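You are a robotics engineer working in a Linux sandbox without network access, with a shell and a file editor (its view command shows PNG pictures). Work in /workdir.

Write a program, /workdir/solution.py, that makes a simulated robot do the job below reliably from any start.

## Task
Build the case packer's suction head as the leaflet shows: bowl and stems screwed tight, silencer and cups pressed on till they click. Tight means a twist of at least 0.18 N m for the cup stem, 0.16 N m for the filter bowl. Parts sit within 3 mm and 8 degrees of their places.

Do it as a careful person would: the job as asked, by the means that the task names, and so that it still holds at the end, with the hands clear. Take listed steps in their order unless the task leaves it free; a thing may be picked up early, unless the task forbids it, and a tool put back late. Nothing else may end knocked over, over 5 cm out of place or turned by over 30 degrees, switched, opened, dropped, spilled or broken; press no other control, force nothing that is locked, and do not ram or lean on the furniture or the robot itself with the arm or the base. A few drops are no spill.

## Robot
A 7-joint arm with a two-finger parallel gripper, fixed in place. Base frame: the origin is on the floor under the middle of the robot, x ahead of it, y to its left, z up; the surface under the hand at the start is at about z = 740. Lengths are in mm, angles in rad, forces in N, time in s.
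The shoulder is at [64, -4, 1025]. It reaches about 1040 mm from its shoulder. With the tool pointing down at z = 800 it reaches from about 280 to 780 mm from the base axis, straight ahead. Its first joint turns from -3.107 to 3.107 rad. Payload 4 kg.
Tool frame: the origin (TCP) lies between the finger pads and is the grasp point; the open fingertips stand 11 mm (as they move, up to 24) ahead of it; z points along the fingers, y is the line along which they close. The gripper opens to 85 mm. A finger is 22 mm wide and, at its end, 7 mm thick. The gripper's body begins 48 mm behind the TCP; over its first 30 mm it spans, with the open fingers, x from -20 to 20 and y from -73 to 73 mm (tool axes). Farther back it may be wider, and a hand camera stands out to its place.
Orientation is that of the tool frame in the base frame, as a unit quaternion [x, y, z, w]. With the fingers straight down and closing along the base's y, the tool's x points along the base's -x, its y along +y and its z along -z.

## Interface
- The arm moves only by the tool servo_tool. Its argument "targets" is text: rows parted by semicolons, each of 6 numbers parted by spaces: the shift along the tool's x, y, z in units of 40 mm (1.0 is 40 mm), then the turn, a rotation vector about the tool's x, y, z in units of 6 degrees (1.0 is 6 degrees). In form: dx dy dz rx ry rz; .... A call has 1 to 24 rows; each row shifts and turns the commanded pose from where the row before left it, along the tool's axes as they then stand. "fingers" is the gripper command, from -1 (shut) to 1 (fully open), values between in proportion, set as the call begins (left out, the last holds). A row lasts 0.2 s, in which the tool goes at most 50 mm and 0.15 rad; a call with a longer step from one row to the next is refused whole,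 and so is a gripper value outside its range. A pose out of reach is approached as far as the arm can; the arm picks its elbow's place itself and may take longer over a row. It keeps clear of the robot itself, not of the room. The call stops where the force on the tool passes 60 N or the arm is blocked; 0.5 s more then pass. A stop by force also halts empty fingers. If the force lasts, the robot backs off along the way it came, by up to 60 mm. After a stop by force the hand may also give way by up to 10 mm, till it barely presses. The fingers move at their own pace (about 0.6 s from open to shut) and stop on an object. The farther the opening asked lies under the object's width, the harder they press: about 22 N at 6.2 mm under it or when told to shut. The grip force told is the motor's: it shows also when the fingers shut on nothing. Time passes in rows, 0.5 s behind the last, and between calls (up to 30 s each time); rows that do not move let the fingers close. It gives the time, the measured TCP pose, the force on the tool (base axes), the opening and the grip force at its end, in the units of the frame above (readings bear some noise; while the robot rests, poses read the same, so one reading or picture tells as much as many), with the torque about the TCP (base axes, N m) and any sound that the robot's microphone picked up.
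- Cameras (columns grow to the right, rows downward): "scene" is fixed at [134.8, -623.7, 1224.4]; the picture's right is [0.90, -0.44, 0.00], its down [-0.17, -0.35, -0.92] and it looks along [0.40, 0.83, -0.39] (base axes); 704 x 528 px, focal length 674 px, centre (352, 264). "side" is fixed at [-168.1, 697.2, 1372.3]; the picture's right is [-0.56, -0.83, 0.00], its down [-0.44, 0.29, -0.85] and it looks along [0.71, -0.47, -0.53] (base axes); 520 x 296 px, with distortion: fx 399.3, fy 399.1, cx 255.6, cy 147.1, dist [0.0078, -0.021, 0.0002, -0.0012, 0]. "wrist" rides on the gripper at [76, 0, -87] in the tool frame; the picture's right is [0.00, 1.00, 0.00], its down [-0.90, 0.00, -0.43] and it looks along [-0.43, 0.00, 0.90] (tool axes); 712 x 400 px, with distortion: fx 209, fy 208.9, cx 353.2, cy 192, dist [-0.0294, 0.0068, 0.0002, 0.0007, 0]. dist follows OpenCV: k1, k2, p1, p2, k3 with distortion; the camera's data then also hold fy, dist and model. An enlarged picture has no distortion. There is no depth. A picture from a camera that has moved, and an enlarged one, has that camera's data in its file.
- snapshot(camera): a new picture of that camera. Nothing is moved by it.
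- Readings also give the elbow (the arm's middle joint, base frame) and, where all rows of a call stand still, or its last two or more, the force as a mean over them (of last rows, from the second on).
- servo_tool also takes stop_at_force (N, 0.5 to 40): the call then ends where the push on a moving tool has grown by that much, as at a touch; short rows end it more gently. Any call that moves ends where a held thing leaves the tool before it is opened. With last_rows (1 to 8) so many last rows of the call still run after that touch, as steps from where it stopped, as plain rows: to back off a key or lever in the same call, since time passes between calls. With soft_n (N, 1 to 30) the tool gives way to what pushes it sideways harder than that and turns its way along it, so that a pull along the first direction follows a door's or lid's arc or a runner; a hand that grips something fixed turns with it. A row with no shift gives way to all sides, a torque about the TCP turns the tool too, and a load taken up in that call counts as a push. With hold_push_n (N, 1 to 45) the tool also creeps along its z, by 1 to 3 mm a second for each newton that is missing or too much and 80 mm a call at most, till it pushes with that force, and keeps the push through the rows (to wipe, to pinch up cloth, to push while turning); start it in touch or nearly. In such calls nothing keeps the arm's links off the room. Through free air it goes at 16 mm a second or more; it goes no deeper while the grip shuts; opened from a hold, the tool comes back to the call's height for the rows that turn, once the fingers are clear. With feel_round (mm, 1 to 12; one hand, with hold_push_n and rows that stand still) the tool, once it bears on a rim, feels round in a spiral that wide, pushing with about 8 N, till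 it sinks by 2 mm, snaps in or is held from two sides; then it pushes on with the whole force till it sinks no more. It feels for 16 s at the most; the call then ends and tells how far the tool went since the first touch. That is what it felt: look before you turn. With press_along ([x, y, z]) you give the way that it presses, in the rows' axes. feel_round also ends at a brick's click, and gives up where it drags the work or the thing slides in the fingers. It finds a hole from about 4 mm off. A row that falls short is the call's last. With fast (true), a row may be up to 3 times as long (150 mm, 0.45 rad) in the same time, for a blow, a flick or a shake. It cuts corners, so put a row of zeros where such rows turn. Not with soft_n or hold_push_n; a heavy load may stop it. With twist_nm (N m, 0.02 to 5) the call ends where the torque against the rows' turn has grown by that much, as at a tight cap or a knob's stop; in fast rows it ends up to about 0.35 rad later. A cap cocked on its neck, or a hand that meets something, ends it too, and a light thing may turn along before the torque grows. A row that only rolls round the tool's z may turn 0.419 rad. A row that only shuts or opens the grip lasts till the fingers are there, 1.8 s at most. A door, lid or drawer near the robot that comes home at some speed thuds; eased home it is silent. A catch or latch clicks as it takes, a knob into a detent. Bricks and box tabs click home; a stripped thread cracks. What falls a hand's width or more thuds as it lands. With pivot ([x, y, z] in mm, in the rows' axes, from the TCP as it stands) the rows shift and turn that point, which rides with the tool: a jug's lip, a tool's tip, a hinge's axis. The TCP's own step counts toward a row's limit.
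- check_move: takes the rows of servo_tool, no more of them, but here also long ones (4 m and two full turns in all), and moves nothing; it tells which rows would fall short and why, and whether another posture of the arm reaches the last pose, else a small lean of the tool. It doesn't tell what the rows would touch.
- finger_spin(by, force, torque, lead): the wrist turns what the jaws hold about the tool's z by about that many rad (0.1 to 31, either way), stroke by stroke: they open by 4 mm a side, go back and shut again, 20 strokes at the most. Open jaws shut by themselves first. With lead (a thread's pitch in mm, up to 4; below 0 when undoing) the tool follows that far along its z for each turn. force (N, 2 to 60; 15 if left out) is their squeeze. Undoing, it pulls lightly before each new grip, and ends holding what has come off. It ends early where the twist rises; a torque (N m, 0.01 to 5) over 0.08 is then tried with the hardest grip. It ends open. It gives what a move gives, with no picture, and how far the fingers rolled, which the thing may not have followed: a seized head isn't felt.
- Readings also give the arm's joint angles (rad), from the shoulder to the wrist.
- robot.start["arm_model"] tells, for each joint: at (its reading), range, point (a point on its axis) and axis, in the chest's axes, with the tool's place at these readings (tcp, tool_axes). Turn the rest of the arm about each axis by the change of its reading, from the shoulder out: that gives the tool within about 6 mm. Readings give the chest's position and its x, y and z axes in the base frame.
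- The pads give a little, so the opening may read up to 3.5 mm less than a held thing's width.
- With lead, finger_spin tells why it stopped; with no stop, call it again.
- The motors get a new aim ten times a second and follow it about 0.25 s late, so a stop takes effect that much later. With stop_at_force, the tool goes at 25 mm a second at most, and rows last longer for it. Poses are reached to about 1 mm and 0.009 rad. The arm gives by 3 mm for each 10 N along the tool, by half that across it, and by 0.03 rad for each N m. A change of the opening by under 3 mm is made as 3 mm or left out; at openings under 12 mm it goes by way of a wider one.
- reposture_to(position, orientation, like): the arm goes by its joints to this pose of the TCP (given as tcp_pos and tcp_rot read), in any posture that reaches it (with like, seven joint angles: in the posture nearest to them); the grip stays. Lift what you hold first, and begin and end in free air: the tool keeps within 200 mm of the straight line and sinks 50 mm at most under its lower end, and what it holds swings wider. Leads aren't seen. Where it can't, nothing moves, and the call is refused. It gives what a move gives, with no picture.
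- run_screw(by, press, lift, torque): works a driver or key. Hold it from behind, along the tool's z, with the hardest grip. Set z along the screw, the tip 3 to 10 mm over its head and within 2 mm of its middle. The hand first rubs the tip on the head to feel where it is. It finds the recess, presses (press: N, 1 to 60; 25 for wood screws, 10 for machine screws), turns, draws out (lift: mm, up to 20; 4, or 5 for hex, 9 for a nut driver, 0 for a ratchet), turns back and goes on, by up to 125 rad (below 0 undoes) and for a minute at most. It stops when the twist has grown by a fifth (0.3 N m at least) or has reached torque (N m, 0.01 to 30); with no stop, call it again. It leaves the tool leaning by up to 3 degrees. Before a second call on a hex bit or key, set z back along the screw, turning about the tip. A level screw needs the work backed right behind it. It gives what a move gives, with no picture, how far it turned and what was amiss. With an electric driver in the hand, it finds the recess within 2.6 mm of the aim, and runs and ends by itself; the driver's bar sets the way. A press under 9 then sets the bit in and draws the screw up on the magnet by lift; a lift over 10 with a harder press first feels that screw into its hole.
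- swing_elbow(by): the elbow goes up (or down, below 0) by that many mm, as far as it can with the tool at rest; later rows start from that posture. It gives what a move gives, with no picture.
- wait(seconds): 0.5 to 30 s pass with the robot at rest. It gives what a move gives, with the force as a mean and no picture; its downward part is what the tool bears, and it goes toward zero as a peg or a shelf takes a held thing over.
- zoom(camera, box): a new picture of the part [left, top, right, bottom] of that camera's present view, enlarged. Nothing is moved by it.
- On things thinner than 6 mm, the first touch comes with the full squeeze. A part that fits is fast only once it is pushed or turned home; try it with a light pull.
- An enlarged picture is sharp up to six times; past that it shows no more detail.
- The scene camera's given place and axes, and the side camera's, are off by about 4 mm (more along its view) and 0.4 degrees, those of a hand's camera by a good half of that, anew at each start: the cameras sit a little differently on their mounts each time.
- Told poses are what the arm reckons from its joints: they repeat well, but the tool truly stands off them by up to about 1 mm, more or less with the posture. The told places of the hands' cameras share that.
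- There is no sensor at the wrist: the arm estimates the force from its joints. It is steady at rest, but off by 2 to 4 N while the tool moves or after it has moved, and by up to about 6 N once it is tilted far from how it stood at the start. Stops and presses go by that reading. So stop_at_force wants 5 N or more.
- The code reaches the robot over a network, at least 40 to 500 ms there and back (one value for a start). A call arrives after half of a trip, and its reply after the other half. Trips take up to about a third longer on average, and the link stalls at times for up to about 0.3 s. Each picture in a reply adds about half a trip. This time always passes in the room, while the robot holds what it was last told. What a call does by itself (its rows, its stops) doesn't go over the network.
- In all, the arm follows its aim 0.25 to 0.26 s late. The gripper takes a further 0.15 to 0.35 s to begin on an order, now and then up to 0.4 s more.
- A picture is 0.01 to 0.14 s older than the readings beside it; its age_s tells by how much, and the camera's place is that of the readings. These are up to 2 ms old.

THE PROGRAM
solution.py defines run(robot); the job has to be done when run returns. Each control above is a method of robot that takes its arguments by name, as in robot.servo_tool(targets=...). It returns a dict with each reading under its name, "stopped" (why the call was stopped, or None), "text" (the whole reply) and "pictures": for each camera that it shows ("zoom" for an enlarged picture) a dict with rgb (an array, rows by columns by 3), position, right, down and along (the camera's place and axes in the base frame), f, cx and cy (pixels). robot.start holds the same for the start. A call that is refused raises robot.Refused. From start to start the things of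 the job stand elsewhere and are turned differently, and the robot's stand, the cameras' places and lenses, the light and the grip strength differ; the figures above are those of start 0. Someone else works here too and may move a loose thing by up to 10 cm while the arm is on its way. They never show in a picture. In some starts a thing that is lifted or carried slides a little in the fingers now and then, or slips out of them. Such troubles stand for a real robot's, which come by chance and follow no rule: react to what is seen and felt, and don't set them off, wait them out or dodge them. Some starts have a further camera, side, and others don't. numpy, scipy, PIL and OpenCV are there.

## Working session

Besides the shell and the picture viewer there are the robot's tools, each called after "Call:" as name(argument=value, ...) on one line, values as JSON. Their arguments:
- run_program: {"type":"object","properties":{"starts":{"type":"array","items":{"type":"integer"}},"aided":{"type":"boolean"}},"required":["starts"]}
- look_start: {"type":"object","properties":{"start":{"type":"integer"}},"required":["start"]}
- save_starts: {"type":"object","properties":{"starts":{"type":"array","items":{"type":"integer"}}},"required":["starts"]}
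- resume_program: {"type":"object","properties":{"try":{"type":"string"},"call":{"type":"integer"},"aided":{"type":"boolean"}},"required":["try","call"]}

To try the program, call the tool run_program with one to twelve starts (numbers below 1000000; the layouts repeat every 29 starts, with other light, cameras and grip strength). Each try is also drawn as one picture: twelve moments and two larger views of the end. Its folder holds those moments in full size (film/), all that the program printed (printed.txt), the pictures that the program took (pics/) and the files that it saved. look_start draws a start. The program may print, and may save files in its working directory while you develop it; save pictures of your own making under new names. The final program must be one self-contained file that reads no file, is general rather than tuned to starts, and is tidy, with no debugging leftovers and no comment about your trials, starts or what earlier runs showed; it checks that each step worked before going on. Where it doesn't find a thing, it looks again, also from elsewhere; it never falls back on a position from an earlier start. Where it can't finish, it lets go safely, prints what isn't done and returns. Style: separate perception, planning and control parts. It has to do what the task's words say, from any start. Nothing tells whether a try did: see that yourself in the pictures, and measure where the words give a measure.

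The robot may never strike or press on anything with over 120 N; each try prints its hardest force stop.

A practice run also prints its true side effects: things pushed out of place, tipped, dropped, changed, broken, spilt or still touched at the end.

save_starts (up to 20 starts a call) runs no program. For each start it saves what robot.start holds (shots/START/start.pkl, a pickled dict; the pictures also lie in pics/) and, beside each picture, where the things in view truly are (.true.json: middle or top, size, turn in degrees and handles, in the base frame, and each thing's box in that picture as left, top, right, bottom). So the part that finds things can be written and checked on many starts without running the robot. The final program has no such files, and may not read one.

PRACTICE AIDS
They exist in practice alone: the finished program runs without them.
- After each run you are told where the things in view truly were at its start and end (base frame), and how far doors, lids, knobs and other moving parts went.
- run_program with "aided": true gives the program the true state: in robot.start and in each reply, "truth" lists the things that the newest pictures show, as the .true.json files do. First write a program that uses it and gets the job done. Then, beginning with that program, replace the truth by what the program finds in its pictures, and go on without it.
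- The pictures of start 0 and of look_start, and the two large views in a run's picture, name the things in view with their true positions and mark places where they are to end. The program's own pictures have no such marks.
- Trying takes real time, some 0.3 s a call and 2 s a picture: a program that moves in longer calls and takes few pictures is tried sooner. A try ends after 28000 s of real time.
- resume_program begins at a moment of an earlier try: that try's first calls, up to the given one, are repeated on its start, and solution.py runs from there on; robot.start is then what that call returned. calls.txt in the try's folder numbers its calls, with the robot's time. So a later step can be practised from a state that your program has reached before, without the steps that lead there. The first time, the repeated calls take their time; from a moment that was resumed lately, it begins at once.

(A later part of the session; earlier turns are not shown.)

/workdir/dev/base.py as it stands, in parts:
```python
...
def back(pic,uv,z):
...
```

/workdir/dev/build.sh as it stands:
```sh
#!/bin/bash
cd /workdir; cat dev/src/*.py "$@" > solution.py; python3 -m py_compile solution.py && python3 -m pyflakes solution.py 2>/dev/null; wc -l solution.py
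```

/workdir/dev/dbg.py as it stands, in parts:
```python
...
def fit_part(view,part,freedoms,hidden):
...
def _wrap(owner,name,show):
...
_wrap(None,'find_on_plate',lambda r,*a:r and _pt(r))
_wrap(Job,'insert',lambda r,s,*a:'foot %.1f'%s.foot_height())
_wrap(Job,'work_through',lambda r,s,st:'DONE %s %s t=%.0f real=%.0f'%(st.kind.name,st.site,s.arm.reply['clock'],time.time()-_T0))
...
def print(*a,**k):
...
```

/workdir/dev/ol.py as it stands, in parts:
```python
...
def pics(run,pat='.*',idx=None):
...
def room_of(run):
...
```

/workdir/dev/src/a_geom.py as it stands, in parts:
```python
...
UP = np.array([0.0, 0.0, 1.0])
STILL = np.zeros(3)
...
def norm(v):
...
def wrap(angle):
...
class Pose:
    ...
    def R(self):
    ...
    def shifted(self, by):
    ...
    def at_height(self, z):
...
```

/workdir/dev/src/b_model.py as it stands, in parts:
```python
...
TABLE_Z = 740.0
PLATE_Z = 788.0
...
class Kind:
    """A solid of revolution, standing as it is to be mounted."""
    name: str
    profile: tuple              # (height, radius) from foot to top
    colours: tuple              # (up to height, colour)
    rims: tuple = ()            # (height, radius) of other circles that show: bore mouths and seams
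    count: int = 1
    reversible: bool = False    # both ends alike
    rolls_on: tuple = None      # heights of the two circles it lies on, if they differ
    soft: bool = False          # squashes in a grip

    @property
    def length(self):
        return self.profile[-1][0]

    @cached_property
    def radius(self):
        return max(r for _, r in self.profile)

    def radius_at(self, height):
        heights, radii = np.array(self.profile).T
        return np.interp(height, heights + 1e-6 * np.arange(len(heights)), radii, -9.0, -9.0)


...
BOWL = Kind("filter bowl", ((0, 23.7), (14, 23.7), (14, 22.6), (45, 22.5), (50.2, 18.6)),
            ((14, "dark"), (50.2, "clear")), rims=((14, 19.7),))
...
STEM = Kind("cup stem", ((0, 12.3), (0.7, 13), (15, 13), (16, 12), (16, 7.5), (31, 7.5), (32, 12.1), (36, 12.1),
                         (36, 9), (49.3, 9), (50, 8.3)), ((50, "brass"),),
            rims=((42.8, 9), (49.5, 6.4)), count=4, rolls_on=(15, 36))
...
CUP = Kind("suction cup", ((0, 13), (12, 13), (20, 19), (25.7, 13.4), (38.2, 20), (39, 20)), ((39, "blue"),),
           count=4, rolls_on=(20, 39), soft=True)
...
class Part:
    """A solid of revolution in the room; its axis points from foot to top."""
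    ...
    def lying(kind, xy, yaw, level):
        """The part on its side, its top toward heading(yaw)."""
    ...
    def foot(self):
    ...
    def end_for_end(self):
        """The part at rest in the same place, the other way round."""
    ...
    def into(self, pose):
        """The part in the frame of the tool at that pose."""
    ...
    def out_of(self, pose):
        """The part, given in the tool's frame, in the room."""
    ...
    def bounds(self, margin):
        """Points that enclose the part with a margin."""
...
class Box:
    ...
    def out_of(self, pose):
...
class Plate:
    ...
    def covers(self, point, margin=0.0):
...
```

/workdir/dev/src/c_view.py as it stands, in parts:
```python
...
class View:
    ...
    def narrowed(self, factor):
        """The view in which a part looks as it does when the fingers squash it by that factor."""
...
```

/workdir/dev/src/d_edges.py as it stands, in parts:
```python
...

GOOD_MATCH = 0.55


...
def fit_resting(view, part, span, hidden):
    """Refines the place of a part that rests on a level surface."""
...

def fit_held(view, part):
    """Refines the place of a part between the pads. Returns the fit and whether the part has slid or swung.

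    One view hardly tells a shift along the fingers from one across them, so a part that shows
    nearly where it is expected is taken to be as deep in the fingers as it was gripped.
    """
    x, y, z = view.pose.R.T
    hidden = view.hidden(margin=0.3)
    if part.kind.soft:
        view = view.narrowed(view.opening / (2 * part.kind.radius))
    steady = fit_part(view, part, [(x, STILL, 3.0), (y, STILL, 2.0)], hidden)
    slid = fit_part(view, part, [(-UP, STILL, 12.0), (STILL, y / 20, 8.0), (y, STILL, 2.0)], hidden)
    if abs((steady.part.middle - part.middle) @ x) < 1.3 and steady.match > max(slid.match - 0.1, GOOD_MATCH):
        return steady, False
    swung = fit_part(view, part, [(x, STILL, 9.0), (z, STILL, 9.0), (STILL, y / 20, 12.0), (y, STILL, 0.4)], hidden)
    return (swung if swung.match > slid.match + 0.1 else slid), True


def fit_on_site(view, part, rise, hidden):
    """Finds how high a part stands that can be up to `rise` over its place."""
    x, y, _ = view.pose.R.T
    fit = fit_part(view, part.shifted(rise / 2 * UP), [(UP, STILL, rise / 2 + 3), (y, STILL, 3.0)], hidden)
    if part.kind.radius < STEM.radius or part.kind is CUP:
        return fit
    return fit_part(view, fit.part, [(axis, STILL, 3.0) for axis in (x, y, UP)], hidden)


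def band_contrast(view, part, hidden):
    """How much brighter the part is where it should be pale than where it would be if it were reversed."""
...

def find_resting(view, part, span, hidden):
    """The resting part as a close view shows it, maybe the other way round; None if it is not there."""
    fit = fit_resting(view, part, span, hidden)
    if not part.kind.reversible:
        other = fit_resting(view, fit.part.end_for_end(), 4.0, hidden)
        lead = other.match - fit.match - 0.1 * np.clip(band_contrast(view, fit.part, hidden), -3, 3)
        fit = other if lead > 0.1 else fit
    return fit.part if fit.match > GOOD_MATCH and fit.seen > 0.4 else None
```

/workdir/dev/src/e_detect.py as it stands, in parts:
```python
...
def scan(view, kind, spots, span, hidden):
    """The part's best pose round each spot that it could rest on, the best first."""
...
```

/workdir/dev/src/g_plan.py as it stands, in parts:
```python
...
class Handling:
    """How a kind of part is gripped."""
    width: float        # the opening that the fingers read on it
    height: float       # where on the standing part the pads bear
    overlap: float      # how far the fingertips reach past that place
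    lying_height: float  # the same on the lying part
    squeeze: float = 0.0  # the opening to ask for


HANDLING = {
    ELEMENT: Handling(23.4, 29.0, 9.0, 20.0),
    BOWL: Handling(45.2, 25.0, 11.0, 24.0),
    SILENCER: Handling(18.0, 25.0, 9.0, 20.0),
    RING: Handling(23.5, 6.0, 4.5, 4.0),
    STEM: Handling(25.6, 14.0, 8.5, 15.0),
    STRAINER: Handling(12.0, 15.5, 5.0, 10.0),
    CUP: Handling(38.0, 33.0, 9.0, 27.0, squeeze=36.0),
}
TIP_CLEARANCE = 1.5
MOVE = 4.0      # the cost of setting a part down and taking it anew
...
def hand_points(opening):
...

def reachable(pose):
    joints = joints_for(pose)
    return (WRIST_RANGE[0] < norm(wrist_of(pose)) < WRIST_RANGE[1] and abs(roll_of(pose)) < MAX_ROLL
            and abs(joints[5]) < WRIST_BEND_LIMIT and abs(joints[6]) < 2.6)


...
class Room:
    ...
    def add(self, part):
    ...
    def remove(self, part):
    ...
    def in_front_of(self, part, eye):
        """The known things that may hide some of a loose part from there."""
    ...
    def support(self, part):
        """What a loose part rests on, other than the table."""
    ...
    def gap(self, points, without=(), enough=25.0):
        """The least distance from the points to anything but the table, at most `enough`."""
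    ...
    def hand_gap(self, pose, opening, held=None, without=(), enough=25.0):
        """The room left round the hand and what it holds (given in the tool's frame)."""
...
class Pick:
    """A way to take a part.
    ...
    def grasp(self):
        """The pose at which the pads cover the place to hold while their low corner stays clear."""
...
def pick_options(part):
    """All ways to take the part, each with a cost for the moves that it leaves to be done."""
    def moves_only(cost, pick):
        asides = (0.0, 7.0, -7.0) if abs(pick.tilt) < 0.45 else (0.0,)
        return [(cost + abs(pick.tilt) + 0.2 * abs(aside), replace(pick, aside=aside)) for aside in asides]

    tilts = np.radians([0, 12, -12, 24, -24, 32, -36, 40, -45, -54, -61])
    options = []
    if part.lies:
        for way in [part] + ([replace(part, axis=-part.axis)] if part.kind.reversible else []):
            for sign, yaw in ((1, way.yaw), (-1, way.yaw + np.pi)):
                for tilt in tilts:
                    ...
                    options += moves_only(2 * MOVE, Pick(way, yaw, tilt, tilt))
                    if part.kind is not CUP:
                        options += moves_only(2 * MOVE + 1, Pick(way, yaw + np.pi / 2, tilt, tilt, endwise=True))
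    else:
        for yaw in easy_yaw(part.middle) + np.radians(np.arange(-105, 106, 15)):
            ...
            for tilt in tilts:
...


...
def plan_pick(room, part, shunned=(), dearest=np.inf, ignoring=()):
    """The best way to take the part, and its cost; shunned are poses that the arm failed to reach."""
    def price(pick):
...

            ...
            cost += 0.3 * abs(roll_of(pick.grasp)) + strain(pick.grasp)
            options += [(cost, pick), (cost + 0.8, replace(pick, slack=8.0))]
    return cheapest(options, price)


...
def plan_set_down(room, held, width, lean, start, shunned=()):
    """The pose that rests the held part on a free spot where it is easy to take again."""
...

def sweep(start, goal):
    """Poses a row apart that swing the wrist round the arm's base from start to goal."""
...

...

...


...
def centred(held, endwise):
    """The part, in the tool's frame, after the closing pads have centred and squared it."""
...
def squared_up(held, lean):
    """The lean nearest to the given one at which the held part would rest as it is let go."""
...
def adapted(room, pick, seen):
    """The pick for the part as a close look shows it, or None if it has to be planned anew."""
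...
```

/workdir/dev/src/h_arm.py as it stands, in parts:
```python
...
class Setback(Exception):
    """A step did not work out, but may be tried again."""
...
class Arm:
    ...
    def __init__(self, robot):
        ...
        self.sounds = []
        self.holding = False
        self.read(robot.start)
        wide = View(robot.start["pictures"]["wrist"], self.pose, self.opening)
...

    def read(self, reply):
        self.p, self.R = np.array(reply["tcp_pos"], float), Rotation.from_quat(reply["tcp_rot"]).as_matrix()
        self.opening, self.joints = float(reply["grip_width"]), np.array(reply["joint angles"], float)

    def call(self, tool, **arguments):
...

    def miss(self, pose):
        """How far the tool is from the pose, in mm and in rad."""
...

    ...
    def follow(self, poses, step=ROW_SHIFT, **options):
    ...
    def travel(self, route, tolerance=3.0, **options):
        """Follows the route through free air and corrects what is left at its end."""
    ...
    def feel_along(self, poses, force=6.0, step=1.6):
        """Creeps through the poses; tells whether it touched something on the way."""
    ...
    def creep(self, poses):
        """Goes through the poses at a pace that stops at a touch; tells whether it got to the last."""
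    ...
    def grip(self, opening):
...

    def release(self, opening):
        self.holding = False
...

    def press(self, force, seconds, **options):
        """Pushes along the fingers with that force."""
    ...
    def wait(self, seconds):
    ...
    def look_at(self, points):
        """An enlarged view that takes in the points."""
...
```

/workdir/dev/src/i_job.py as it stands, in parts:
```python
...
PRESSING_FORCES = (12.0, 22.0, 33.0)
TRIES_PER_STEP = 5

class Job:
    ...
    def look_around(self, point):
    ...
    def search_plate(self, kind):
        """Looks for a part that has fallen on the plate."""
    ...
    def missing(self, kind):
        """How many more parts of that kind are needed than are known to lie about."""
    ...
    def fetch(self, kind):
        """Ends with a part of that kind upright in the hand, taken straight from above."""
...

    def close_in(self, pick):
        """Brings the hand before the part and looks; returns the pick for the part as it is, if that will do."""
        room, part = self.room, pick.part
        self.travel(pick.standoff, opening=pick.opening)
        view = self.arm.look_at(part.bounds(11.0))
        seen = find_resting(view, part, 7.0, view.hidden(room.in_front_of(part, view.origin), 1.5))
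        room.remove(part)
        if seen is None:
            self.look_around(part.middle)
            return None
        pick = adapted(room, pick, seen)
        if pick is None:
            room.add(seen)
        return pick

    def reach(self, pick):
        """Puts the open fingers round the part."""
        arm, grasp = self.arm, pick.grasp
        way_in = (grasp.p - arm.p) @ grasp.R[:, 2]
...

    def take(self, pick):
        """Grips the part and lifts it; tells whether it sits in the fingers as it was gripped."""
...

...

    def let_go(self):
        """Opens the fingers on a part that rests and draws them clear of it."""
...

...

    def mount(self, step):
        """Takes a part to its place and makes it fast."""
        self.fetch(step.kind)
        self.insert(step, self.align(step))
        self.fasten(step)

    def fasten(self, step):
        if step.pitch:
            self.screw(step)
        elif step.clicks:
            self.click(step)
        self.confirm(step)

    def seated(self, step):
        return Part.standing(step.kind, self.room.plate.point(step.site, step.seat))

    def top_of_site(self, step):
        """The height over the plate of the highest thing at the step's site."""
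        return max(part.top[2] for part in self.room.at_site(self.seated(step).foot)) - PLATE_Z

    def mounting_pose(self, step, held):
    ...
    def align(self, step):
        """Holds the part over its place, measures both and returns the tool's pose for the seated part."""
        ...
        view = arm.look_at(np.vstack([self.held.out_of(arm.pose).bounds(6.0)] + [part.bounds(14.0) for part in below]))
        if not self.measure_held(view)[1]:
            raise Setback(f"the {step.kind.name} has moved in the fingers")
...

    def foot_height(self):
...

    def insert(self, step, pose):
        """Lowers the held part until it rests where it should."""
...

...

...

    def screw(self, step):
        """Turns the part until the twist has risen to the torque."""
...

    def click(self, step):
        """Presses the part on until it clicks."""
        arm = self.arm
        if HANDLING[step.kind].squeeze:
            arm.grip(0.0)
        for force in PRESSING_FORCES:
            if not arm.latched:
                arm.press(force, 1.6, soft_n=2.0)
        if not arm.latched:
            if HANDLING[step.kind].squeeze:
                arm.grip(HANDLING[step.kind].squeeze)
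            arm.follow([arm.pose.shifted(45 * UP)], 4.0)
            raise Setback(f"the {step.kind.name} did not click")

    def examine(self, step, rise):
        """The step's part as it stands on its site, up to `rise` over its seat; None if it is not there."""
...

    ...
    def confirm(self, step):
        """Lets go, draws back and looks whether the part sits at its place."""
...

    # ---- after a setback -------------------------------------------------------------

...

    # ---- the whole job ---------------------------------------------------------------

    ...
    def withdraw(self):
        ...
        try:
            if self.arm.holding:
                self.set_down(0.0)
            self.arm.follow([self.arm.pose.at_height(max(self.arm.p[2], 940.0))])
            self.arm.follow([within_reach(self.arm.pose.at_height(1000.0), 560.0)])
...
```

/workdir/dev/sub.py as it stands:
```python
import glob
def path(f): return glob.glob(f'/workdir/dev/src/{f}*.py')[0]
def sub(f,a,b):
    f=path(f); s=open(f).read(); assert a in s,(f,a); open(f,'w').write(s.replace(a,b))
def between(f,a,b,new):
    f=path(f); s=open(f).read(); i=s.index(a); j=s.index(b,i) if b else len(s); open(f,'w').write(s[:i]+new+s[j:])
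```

```bash
cd /workdir; cp -r dev/src dev/src_bak2; python3 - <<'E'
import sys; sys.path.insert(0,'dev')
from sub import *
# ---- perception
between('d','def fit_held','def fit_on_site','''def fit_held(view, part):
    """The part as it sits between the pads, and whether it has slid or swung.

    One view hardly tells a shift along the fingers from one across them, so a part that shows
    nearly where it is expected is taken to be as deep in the fingers as it was gripped.
    """
    x, y, z = view.pose.R.T
    hidden = view.hidden(margin=0.3)
    squash = min(view.opening / (2 * part.kind.radius - 0.7), 1.0) if part.kind.soft else 1.0
    view = view.narrowed(squash)
    steady = fit_part(view, part, [(x, STILL, 3.0), (y, STILL, 2.0)], hidden)
    shift = steady.part.middle - part.middle
    in_place = abs(shift @ x) < 1.5
    slid = fit_part(view, part, [(-UP, STILL, 12.0), (STILL, y / 20, 8.0), (y, STILL, 2.0)], hidden)
    if not in_place or steady.match < max(slid.match - 0.1, GOOD_MATCH):
        swung = fit_part(view, part, [(x, STILL, 9.0), (z, STILL, 9.0), (STILL, y / 20, 12.0), (y, STILL, 0.4)], hidden)
        other = swung if swung.match > slid.match + 0.1 else slid
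        differs = norm(other.part.middle - steady.part.middle) > 2.2 or other.part.axis @ part.axis < np.cos(0.07)
        if not in_place or steady.match < FAIR_MATCH or (differs and other.match > steady.match + 0.1):
            return (other.part if other.match > SURE_MATCH else part), True
    return steady.part.shifted((squash - 1) * ((steady.part.middle - view.pose.p) @ y) * y), False


''')
sub('d','GOOD_MATCH = 0.55\n','FAIR_MATCH, GOOD_MATCH, SURE_MATCH = 0.45, 0.55, 0.68\n')
between('d','def find_resting',None,'''def find_resting(view, part, hidden):
    """The resting part as a close view shows it, maybe resting otherwise than thought; None if it is not there."""
    def either_way(guess, span):
        fit = fit_resting(view, guess, span, hidden)
        if guess.kind.reversible:
            return fit
        other = fit_resting(view, fit.part.end_for_end(), 4.0, hidden)
        lead = other.match - fit.match - 0.1 * np.clip(band_contrast(view, fit.part, hidden), -3, 3)
        return other if lead > 0.1 else fit

    fit = either_way(part, 7.0)
    if fit.match < SURE_MATCH:
        other = either_way(scan(view, part.kind, [np.r_[part.middle[:2], part.bottom]], 12.0, hidden)[0], 4.0)
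        fit = other if other.match > max(fit.match + 0.1, SURE_MATCH) else fit
    enough = FAIR_MATCH if norm(fit.part.middle - part.middle) < 3.0 and part.kind is BOWL else GOOD_MATCH
    return fit.part if fit.match > enough and fit.seen > 0.4 else None


''')
# ---- planning
sub('g','''    squeeze: float = 0.0  # the opening to ask for
''','''    give: float = 4.5   # how much less than that width they may read
''')
sub('g','squeeze=36.0),\n}\n','give=15.0),\n}\nLIGHT_GRIP = 36.0   # the opening that holds a cup and leaves it round enough to go on its stem\n')
sub('g','''                    if part.kind is not CUP:
                        options += moves_only(2 * MOVE + 1, Pick(way, yaw + np.pi / 2, tilt, tilt, endwise=True))
''','''                    if not part.kind.soft:
                        options += moves_only(2 * MOVE + 1, Pick(way, yaw + np.pi / 2, tilt, tilt, endwise=True))
                    options += [(2 * MOVE + 1 + abs(tilt) + 4 * abs(skew),
                                 Pick(way, yaw + skew, tilt, tilt, slack=16 + 45 * abs(skew)))
                                for skew in (0.22, -0.22, 0.44, -0.44)]
''')
sub('g','replace(pick, slack=8.0))]','replace(pick, slack=pick.slack - 8))]')
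sub('g','def sweep(start','''def plan_nudge(room, part, yaw):
    """A pick round a part on its site, crosswise to that yaw and as wide as there is room for; or None."""
    picks = [Pick(part, yaw + turn, 0.0, 0.0, slack=slack) for slack in (44, 28, 14) for turn in (np.pi / 2, -np.pi / 2)]
    return next((pick for pick in picks if reachable(pick.grasp) and reachable(pick.grasp.shifted(60 * UP))
                 and room.hand_gap(pick.grasp, pick.opening, without=room.support(part)) > 2.0), None)


def sweep(start''')
# ---- control
sub('h','''        self.opening, self.joints = float(reply["grip_width"]), np.array(reply["joint angles"], float)
''','''        self.opening, self.squeeze = float(reply["grip_width"]), float(reply["grasp_force"])
        self.joints = np.array(reply["joint angles"], float)
''')
sub('h','''    def miss(self''','''    @property
    def grips(self):
        """Whether the fingers press on something."""
        return self.opening > 5.0 and self.squeeze > 0.7

    def miss(self''')
sub('h','''                self.holding = False
                raise Setback("the part left the fingers")''','''                raise Setback("the part slipped in the fingers")''')
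sub('h','''    def release(self, opening):''','''    def grip_lightly(self, opening):
        """Closes on a soft thing; the fingers may overshoot, and it takes a moment to spring back."""
        for _ in range(3):
            self.grip(opening)
            self.wait(2.0)
            if self.grips and self.opening > opening - 0.7:
                return
            self.grip(opening + 9)
            self.wait(1.0)
        self.grip(opening)
        self.wait(2.0)

    def release(self, opening):''')
# ---- job
sub('i','TRIES_PER_STEP = 5','TRIES_PER_STEP = 8')
between('i','    def close_in','    def reach','''    def close_in(self, pick):
        """Brings the hand before the part and looks; returns the pick for the part as it is, if that will do."""
        room, part = self.room, pick.part
        self.travel(pick.standoff, opening=pick.opening)
        view = self.arm.look_at(part.bounds(11.0))
        seen = find_resting(view, part, view.hidden(room.in_front_of(part, view.origin), 1.5))
        room.remove(part)
        if seen is None:
            self.look_around(part.middle)
            if any(norm(other.middle - part.middle) < 6 for other in room.loose):
                self.shunned.append(pick.grasp)
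            return None
        pick = adapted(room, pick, seen)
        if pick is None:
            room.add(seen)
        return pick

''')
between('i','    def take','    def let_go','''    def grasp(self, pick, lightly=False):
        """Closes the fingers on the part."""
        arm = self.arm
        self.reach(pick)
        if lightly:
            arm.grip_lightly(LIGHT_GRIP)
        else:
            arm.grip(0.0)
        if not (arm.grips and -HANDLING[pick.part.kind].give < arm.opening - pick.width < 3.0):
            arm.release(pick.opening)
            arm.follow([pick.standoff], 25.0)
            raise Setback(f"the fingers did not close on the {pick.part.kind.name}")
        self.held, arm.holding = centred(pick.part.into(arm.pose), pick.endwise), True

    def take(self, pick):
        """Grips the part and lifts it; tells whether it sits in the fingers as it was gripped."""
        self.grasp(pick, lightly=pick.part.kind.soft and pick.ready_to_mount)
        self.arm.follow([pick.standoff], 25.0)
        return self.measure_held()

    def measure_held(self, view=None):
        """Updates how the part sits in the fingers; tells whether it has stayed in place."""
        view = view or self.arm.look_at(self.held.out_of(self.arm.pose).bounds(10.0))
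        part, moved = fit_held(view, self.held.out_of(view.pose))
        self.held = part.into(view.pose)
        return not moved

    def set_down(self, lean):
        """Rests the held part on a free spot of the table and lets go."""
        arm = self.arm
        if self.held.kind.soft:
            arm.grip(0.0)
        for _ in range(2):
            lean = squared_up(self.held, lean)
            pose = plan_set_down(self.room, self.held, arm.opening, lean, arm.pose, self.shunned)
            if pose is None:
                raise Setback("there is no free spot on the table")
            self.travel(pose.shifted(30 * UP))
            if self.measure_held() or abs(squared_up(self.held, lean) - lean) < 0.05:
                break
        pose = pose.shifted((TABLE_Z - self.held.out_of(pose).bottom) * UP)
        arm.holding = False
        if arm.creep([pose.shifted(8 * UP)]):
            arm.feel_along([pose.shifted(-18 * UP)], step=1.2)
        self.let_go()

''')
between('i','    def mount(self','    def seated','''    def mount(self, step):
        """Takes a part to its place and makes it fast."""
        self.fetch(step.kind)
        pose = self.align(step)
        if not step.kind.soft:
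            self.insert(step, pose)
            return self.fasten(step)
        self.slip_on(step, pose)
        if not self.finish(step, nudges=4):
            raise Setback(f"the {step.kind.name} did not go on")

    def fasten(self, step):
        if step.pitch:
            self.screw(step)
        elif step.clicks:
            self.click(step)
        self.confirm(step)

''')
sub('i','if not self.measure_held(view)[1]:','if not self.measure_held(view):')
between('i','    def insert','    def screw','''    def lower(self, step, pose, to):
        """Lowers the held part onto its site till it meets something or its foot is at that height."""
        def at(height):
            return pose.shifted((height - step.seat) * UP)

        top = self.top_of_site(step)
        if self.arm.creep([at(top + 16), at(top + 8)]):
            self.arm.feel_along([at(top + 5), at(to)])

    def give_up_site(self, step):
        """Lifts the held part off its site again."""
        arm = self.arm
        arm.follow([arm.pose.shifted(max(self.top_of_site(step) + 15 - self.foot_height(), 10.0) * UP)], 4.0)
        return Setback(f"the {step.kind.name} did not go home")

    def insert(self, step, pose):
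        """Lowers the held part until it rests where it should."""
        def is_on():
            return self.foot_height() < step.rest + step.play

        arm = self.arm
        self.lower(step, pose, step.rest - 2.0)
        if not is_on() and self.foot_height() < self.top_of_site(step) + 3:
            arm.press(8.0, 1.0, feel_round=3.0)
            if not is_on():
                arm.feel_along([arm.pose.at_height(pose.p[2] + step.rest - 2.0 - step.seat)])
        if not is_on():
            raise self.give_up_site(step)

    def slip_on(self, step, pose):
        """Sets a lightly held part on what takes it, the fingers sliding along it if it sticks, and lets it sink."""
        self.arm.holding = False
        self.lower(step, pose, step.rest)
        if self.foot_height() > step.entry + 1.5:
            self.arm.holding = True
            raise self.give_up_site(step)
        self.held = None
        self.arm.release(2 * step.kind.radius + 3)
        self.arm.wait(1.0)

''')
between('i','    def click','    def examine','''    def click(self, step):
        """Presses the part on until it clicks."""
        arm = self.arm
        for force in PRESSING_FORCES:
            if not arm.latched:
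                arm.press(force, 1.6, soft_n=2.0)
        if not arm.latched:
            if step.kind.soft:
                arm.grip(LIGHT_GRIP - 2)
            raise self.give_up_site(step)

''')
between('i','    # ---- after a setback','    # ---- the whole job','''    # ---- going on with a part that has been let go -----------------------------------

    def revisit(self, step, nudges):
        """Looks at the step's site with the empty hand; returns the part that stands there, if any."""
        seated, rise = self.seated(step), self.top_of_site(step) - step.seat
        pose = self.mounting_pose(step, seated.into(Pick(seated, 0.0, 0.0, 0.0).grasp))
        self.travel(pose.at_height(seated.top[2] + rise + 45), opening=2 * step.kind.radius + 20)
        part = self.examine(step, rise)
        while nudges and not self.is_on(step, part) and self.nudge(step):
            part, nudges = self.examine(step, rise), nudges - 1
        return part

    def is_on(self, step, part):
        return part is not None and part.foot[2] - PLATE_Z < step.rest + step.play

    def nudge(self, step):
        """Closes the fingers loosely round the site from another side, which rights a part that hangs there crooked."""
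        arm = self.arm
        resting = self.seated(step).shifted(self.site_error + (step.rest - step.seat) * UP)
        pick = plan_nudge(self.room, resting, arm.pose.yaw)
        if pick is None:
            return False
        above = pick.grasp.at_height(arm.p[2])
        self.travel(above, opening=pick.opening)
        if arm.creep([pick.grasp]):
            arm.grip(2 * step.kind.radius + 1.5)
            arm.wait(0.5)
            arm.grip(2 * step.kind.radius + 20)
        arm.follow([above], 25.0)
        return True

    def finish(self, step, nudges):
        """Makes fast what stands on the step's site; tells whether the right part was there."""
        part = self.revisit(step, nudges)
        if not self.is_on(step, part):
            if part is not None:
                self.room.add(part)
            return False
        if step.pitch or (step.clicks and not self.arm.latched):
            seated = self.seated(step).shifted(self.site_error)
            resting = seated.shifted((part.foot[2] - seated.foot[2]) * UP)
            self.grasp(Pick(resting, self.arm.pose.yaw, 0.0, 0.0, slack=14.0))
            self.fasten(step)
        return True

    def resume(self, step):
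        """After a setback: empties the hand, finds out where the part is and goes on from there."""
        arm, room, place = self.arm, self.room, self.arm.p
        arm.wait(2.0)
        if arm.holding and arm.grips:
            self.set_down(0.0)
            return self.mount(step)
        self.held, arm.holding = None, False
        off_site = norm((place - self.seated(step).foot)[:2])
        at_plate = room.plate.covers(place, 60.0)
        if at_plate and self.finish(step, nudges=2 if off_site < 25 else 0):
            return None
        self.look_around(place)
        if at_plate and self.missing(step.kind) > 0:
            self.search_plate(step.kind)
        return self.mount(step)

''')
sub('i','''            if self.arm.holding:
                self.set_down(0.0)
''','''            if self.arm.holding and self.arm.grips:
                self.set_down(0.0)
            self.arm.holding = False
''')
s=open('dev/dbg.py').read()
s=s.replace("_wrap(Job,'insert',lambda r,s,*a:'foot %.1f'%s.foot_height())","_wrap(Job,'lower',lambda r,s,*a:'foot %.1f'%s.foot_height())\n_wrap(Job,'nudge',lambda r,s,*a:r)")
open('dev/dbg.py','w').write(s)
E
cat > /tmp/a.py <<'E'
exec(open('/workdir/dev/ol.py').read())
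room,m=room_of('020_start7')
for yaw in range(-180,180,30):
    p=Part.lying(STEM,(860,102),np.radians(yaw),740); room.loose=[p]; t=time.time()
    k,c=plan_pick(room,p)
    print(yaw,'%.1f'%c,k and (k.endwise,k.aside,k.slack,round(np.degrees(k.tilt)),round(np.degrees(wrap(k.yaw-p.yaw))),round(room.gap(k.grasp.p+hand_points(round(k.opening))@k.grasp.R.T),1)),'%.1fs'%(time.time()-t))
# re-evaluate held verdicts
import collections
for run in ('020_start4','020_start5','020_start6','020_start7','020_start9'):
    n=0
    for v in pics(run,'measure_held|^align'):
        if not v.fits: continue
        part=v.fits[0][0]; got,moved=fit_held(v,part); n+=1
        if moved: print(run,v.name,part.kind.name,v.pose.R.T@(got.middle-part.middle),'%.0f'%np.degrees(np.arccos(min(1,got.axis@part.axis))),'same' if got is part else '')
    print(run,n)
E
python3 /tmp/a.py
```

```text
-180 4.6 (False, 0.0, 16.0, -54, 0, np.float64(7.0)) 0.0s
-150 4.6 (False, 0.0, 16.0, -54, 0, np.float64(7.5)) 0.0s
-120 9.9 (True, 0.0, 16.0, -36, -90, np.float64(7.5)) 0.0s
-90 12.3 (True, 0.0, 8.0, -54, -90, np.float64(3.5)) 0.1s
-60 11.3 (False, 0.0, 25.9, -54, -167, np.float64(10.3)) 0.0s
-30 8.9 (False, 0.0, 16.0, -36, -180, np.float64(8.0)) 0.0s
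0 8.5 (False, 0.0, 16.0, -24, -180, np.float64(8.0)) 0.0s
30 9.6 (False, 0.0, 8.0, -24, -180, np.float64(4.0)) 0.1s
60 9.9 (True, 0.0, 16.0, -36, 90, np.float64(7.5)) 0.0s
90 12.3 (True, 0.0, 8.0, -54, 90, np.float64(3.5)) 0.1s
120 11.3 (False, 0.0, 25.9, -54, 13, np.float64(8.2)) 0.0s
150 4.5 (False, 0.0, 16.0, -54, 0, np.float64(8.0)) 0.0s
020_start4 81 c278 held<take<fetch cup stem [1.21 0.29 1.44] 5 
020_start4 198 c580 held<take<fetch suction cup [ 1.15 -0.41  0.93] 1 
020_start4 63
020_start5 161 c519 held<take<fetch suction cup [-5.62  0.15 12.5 ] 3 
020_start5 175 c562 held<set_down<fetch suction cup [ 2.63  0.03 -3.59] 2 
020_start5 74
020_start6 113 c376 held<take<fetch cup stem [ 1.15 -0.25  1.36] 6 
020_start6 123 c416 held<take<fetch cup stem [1.14 0.79 1.35] 5 
020_start6 135 c460 held<set_down<fetch cup stem [0. 0. 0.] 0 same
020_start6 141 c487 held<set_down<withdraw cup stem [-9.67  0.67 10.94] 5 
020_start6 142 c489 held<set_down<withdraw cup stem [-1.96 -0.11  9.45] 3 
020_start6 74
020_start7 34
020_start9 180 c597 held<set_down<fetch suction cup [-0.33  0.05  2.15] 1 
020_start9 76
```

```bash
cd /workdir; python3 - <<'E'
import sys; sys.path.insert(0,'dev')
from sub import *
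between('i','    def resume','    # ---- the whole job','''    def resume(self, step):
        """After a setback: empties the hand, finds out where the part is and goes on from there."""
        arm, room, place = self.arm, self.room, self.arm.p
        arm.wait(2.0)
        lost = not (arm.holding and arm.grips)
        if lost:
            self.held, arm.holding = None, False
        else:
            self.set_down(0.0)
        at_plate, at_site = room.plate.covers(place, 60.0), norm((place - self.seated(step).foot)[:2]) < 25
        if at_plate and self.finish(step, nudges=2 if lost and at_site else 0):
            return
        if lost:
            self.look_around(place)
            if at_plate and self.missing(step.kind) > 0:
                self.search_plate(step.kind)
        self.mount(step)

''')
sub('i','''        if not step.kind.soft:
            self.insert(step, pose)
            return self.fasten(step)
        self.slip_on(step, pose)
        if not self.finish(step, nudges=4):
            raise Setback(f"the {step.kind.name} did not go on")
''','''        if step.kind.soft:
            self.slip_on(step, pose)
            if not self.finish(step, nudges=4):
                raise Setback(f"the {step.kind.name} did not go on")
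        else:
            self.insert(step, pose)
            self.fasten(step)
''')
E
dev/build.sh dev/dbg.py
```

```text
2216 solution.py
```

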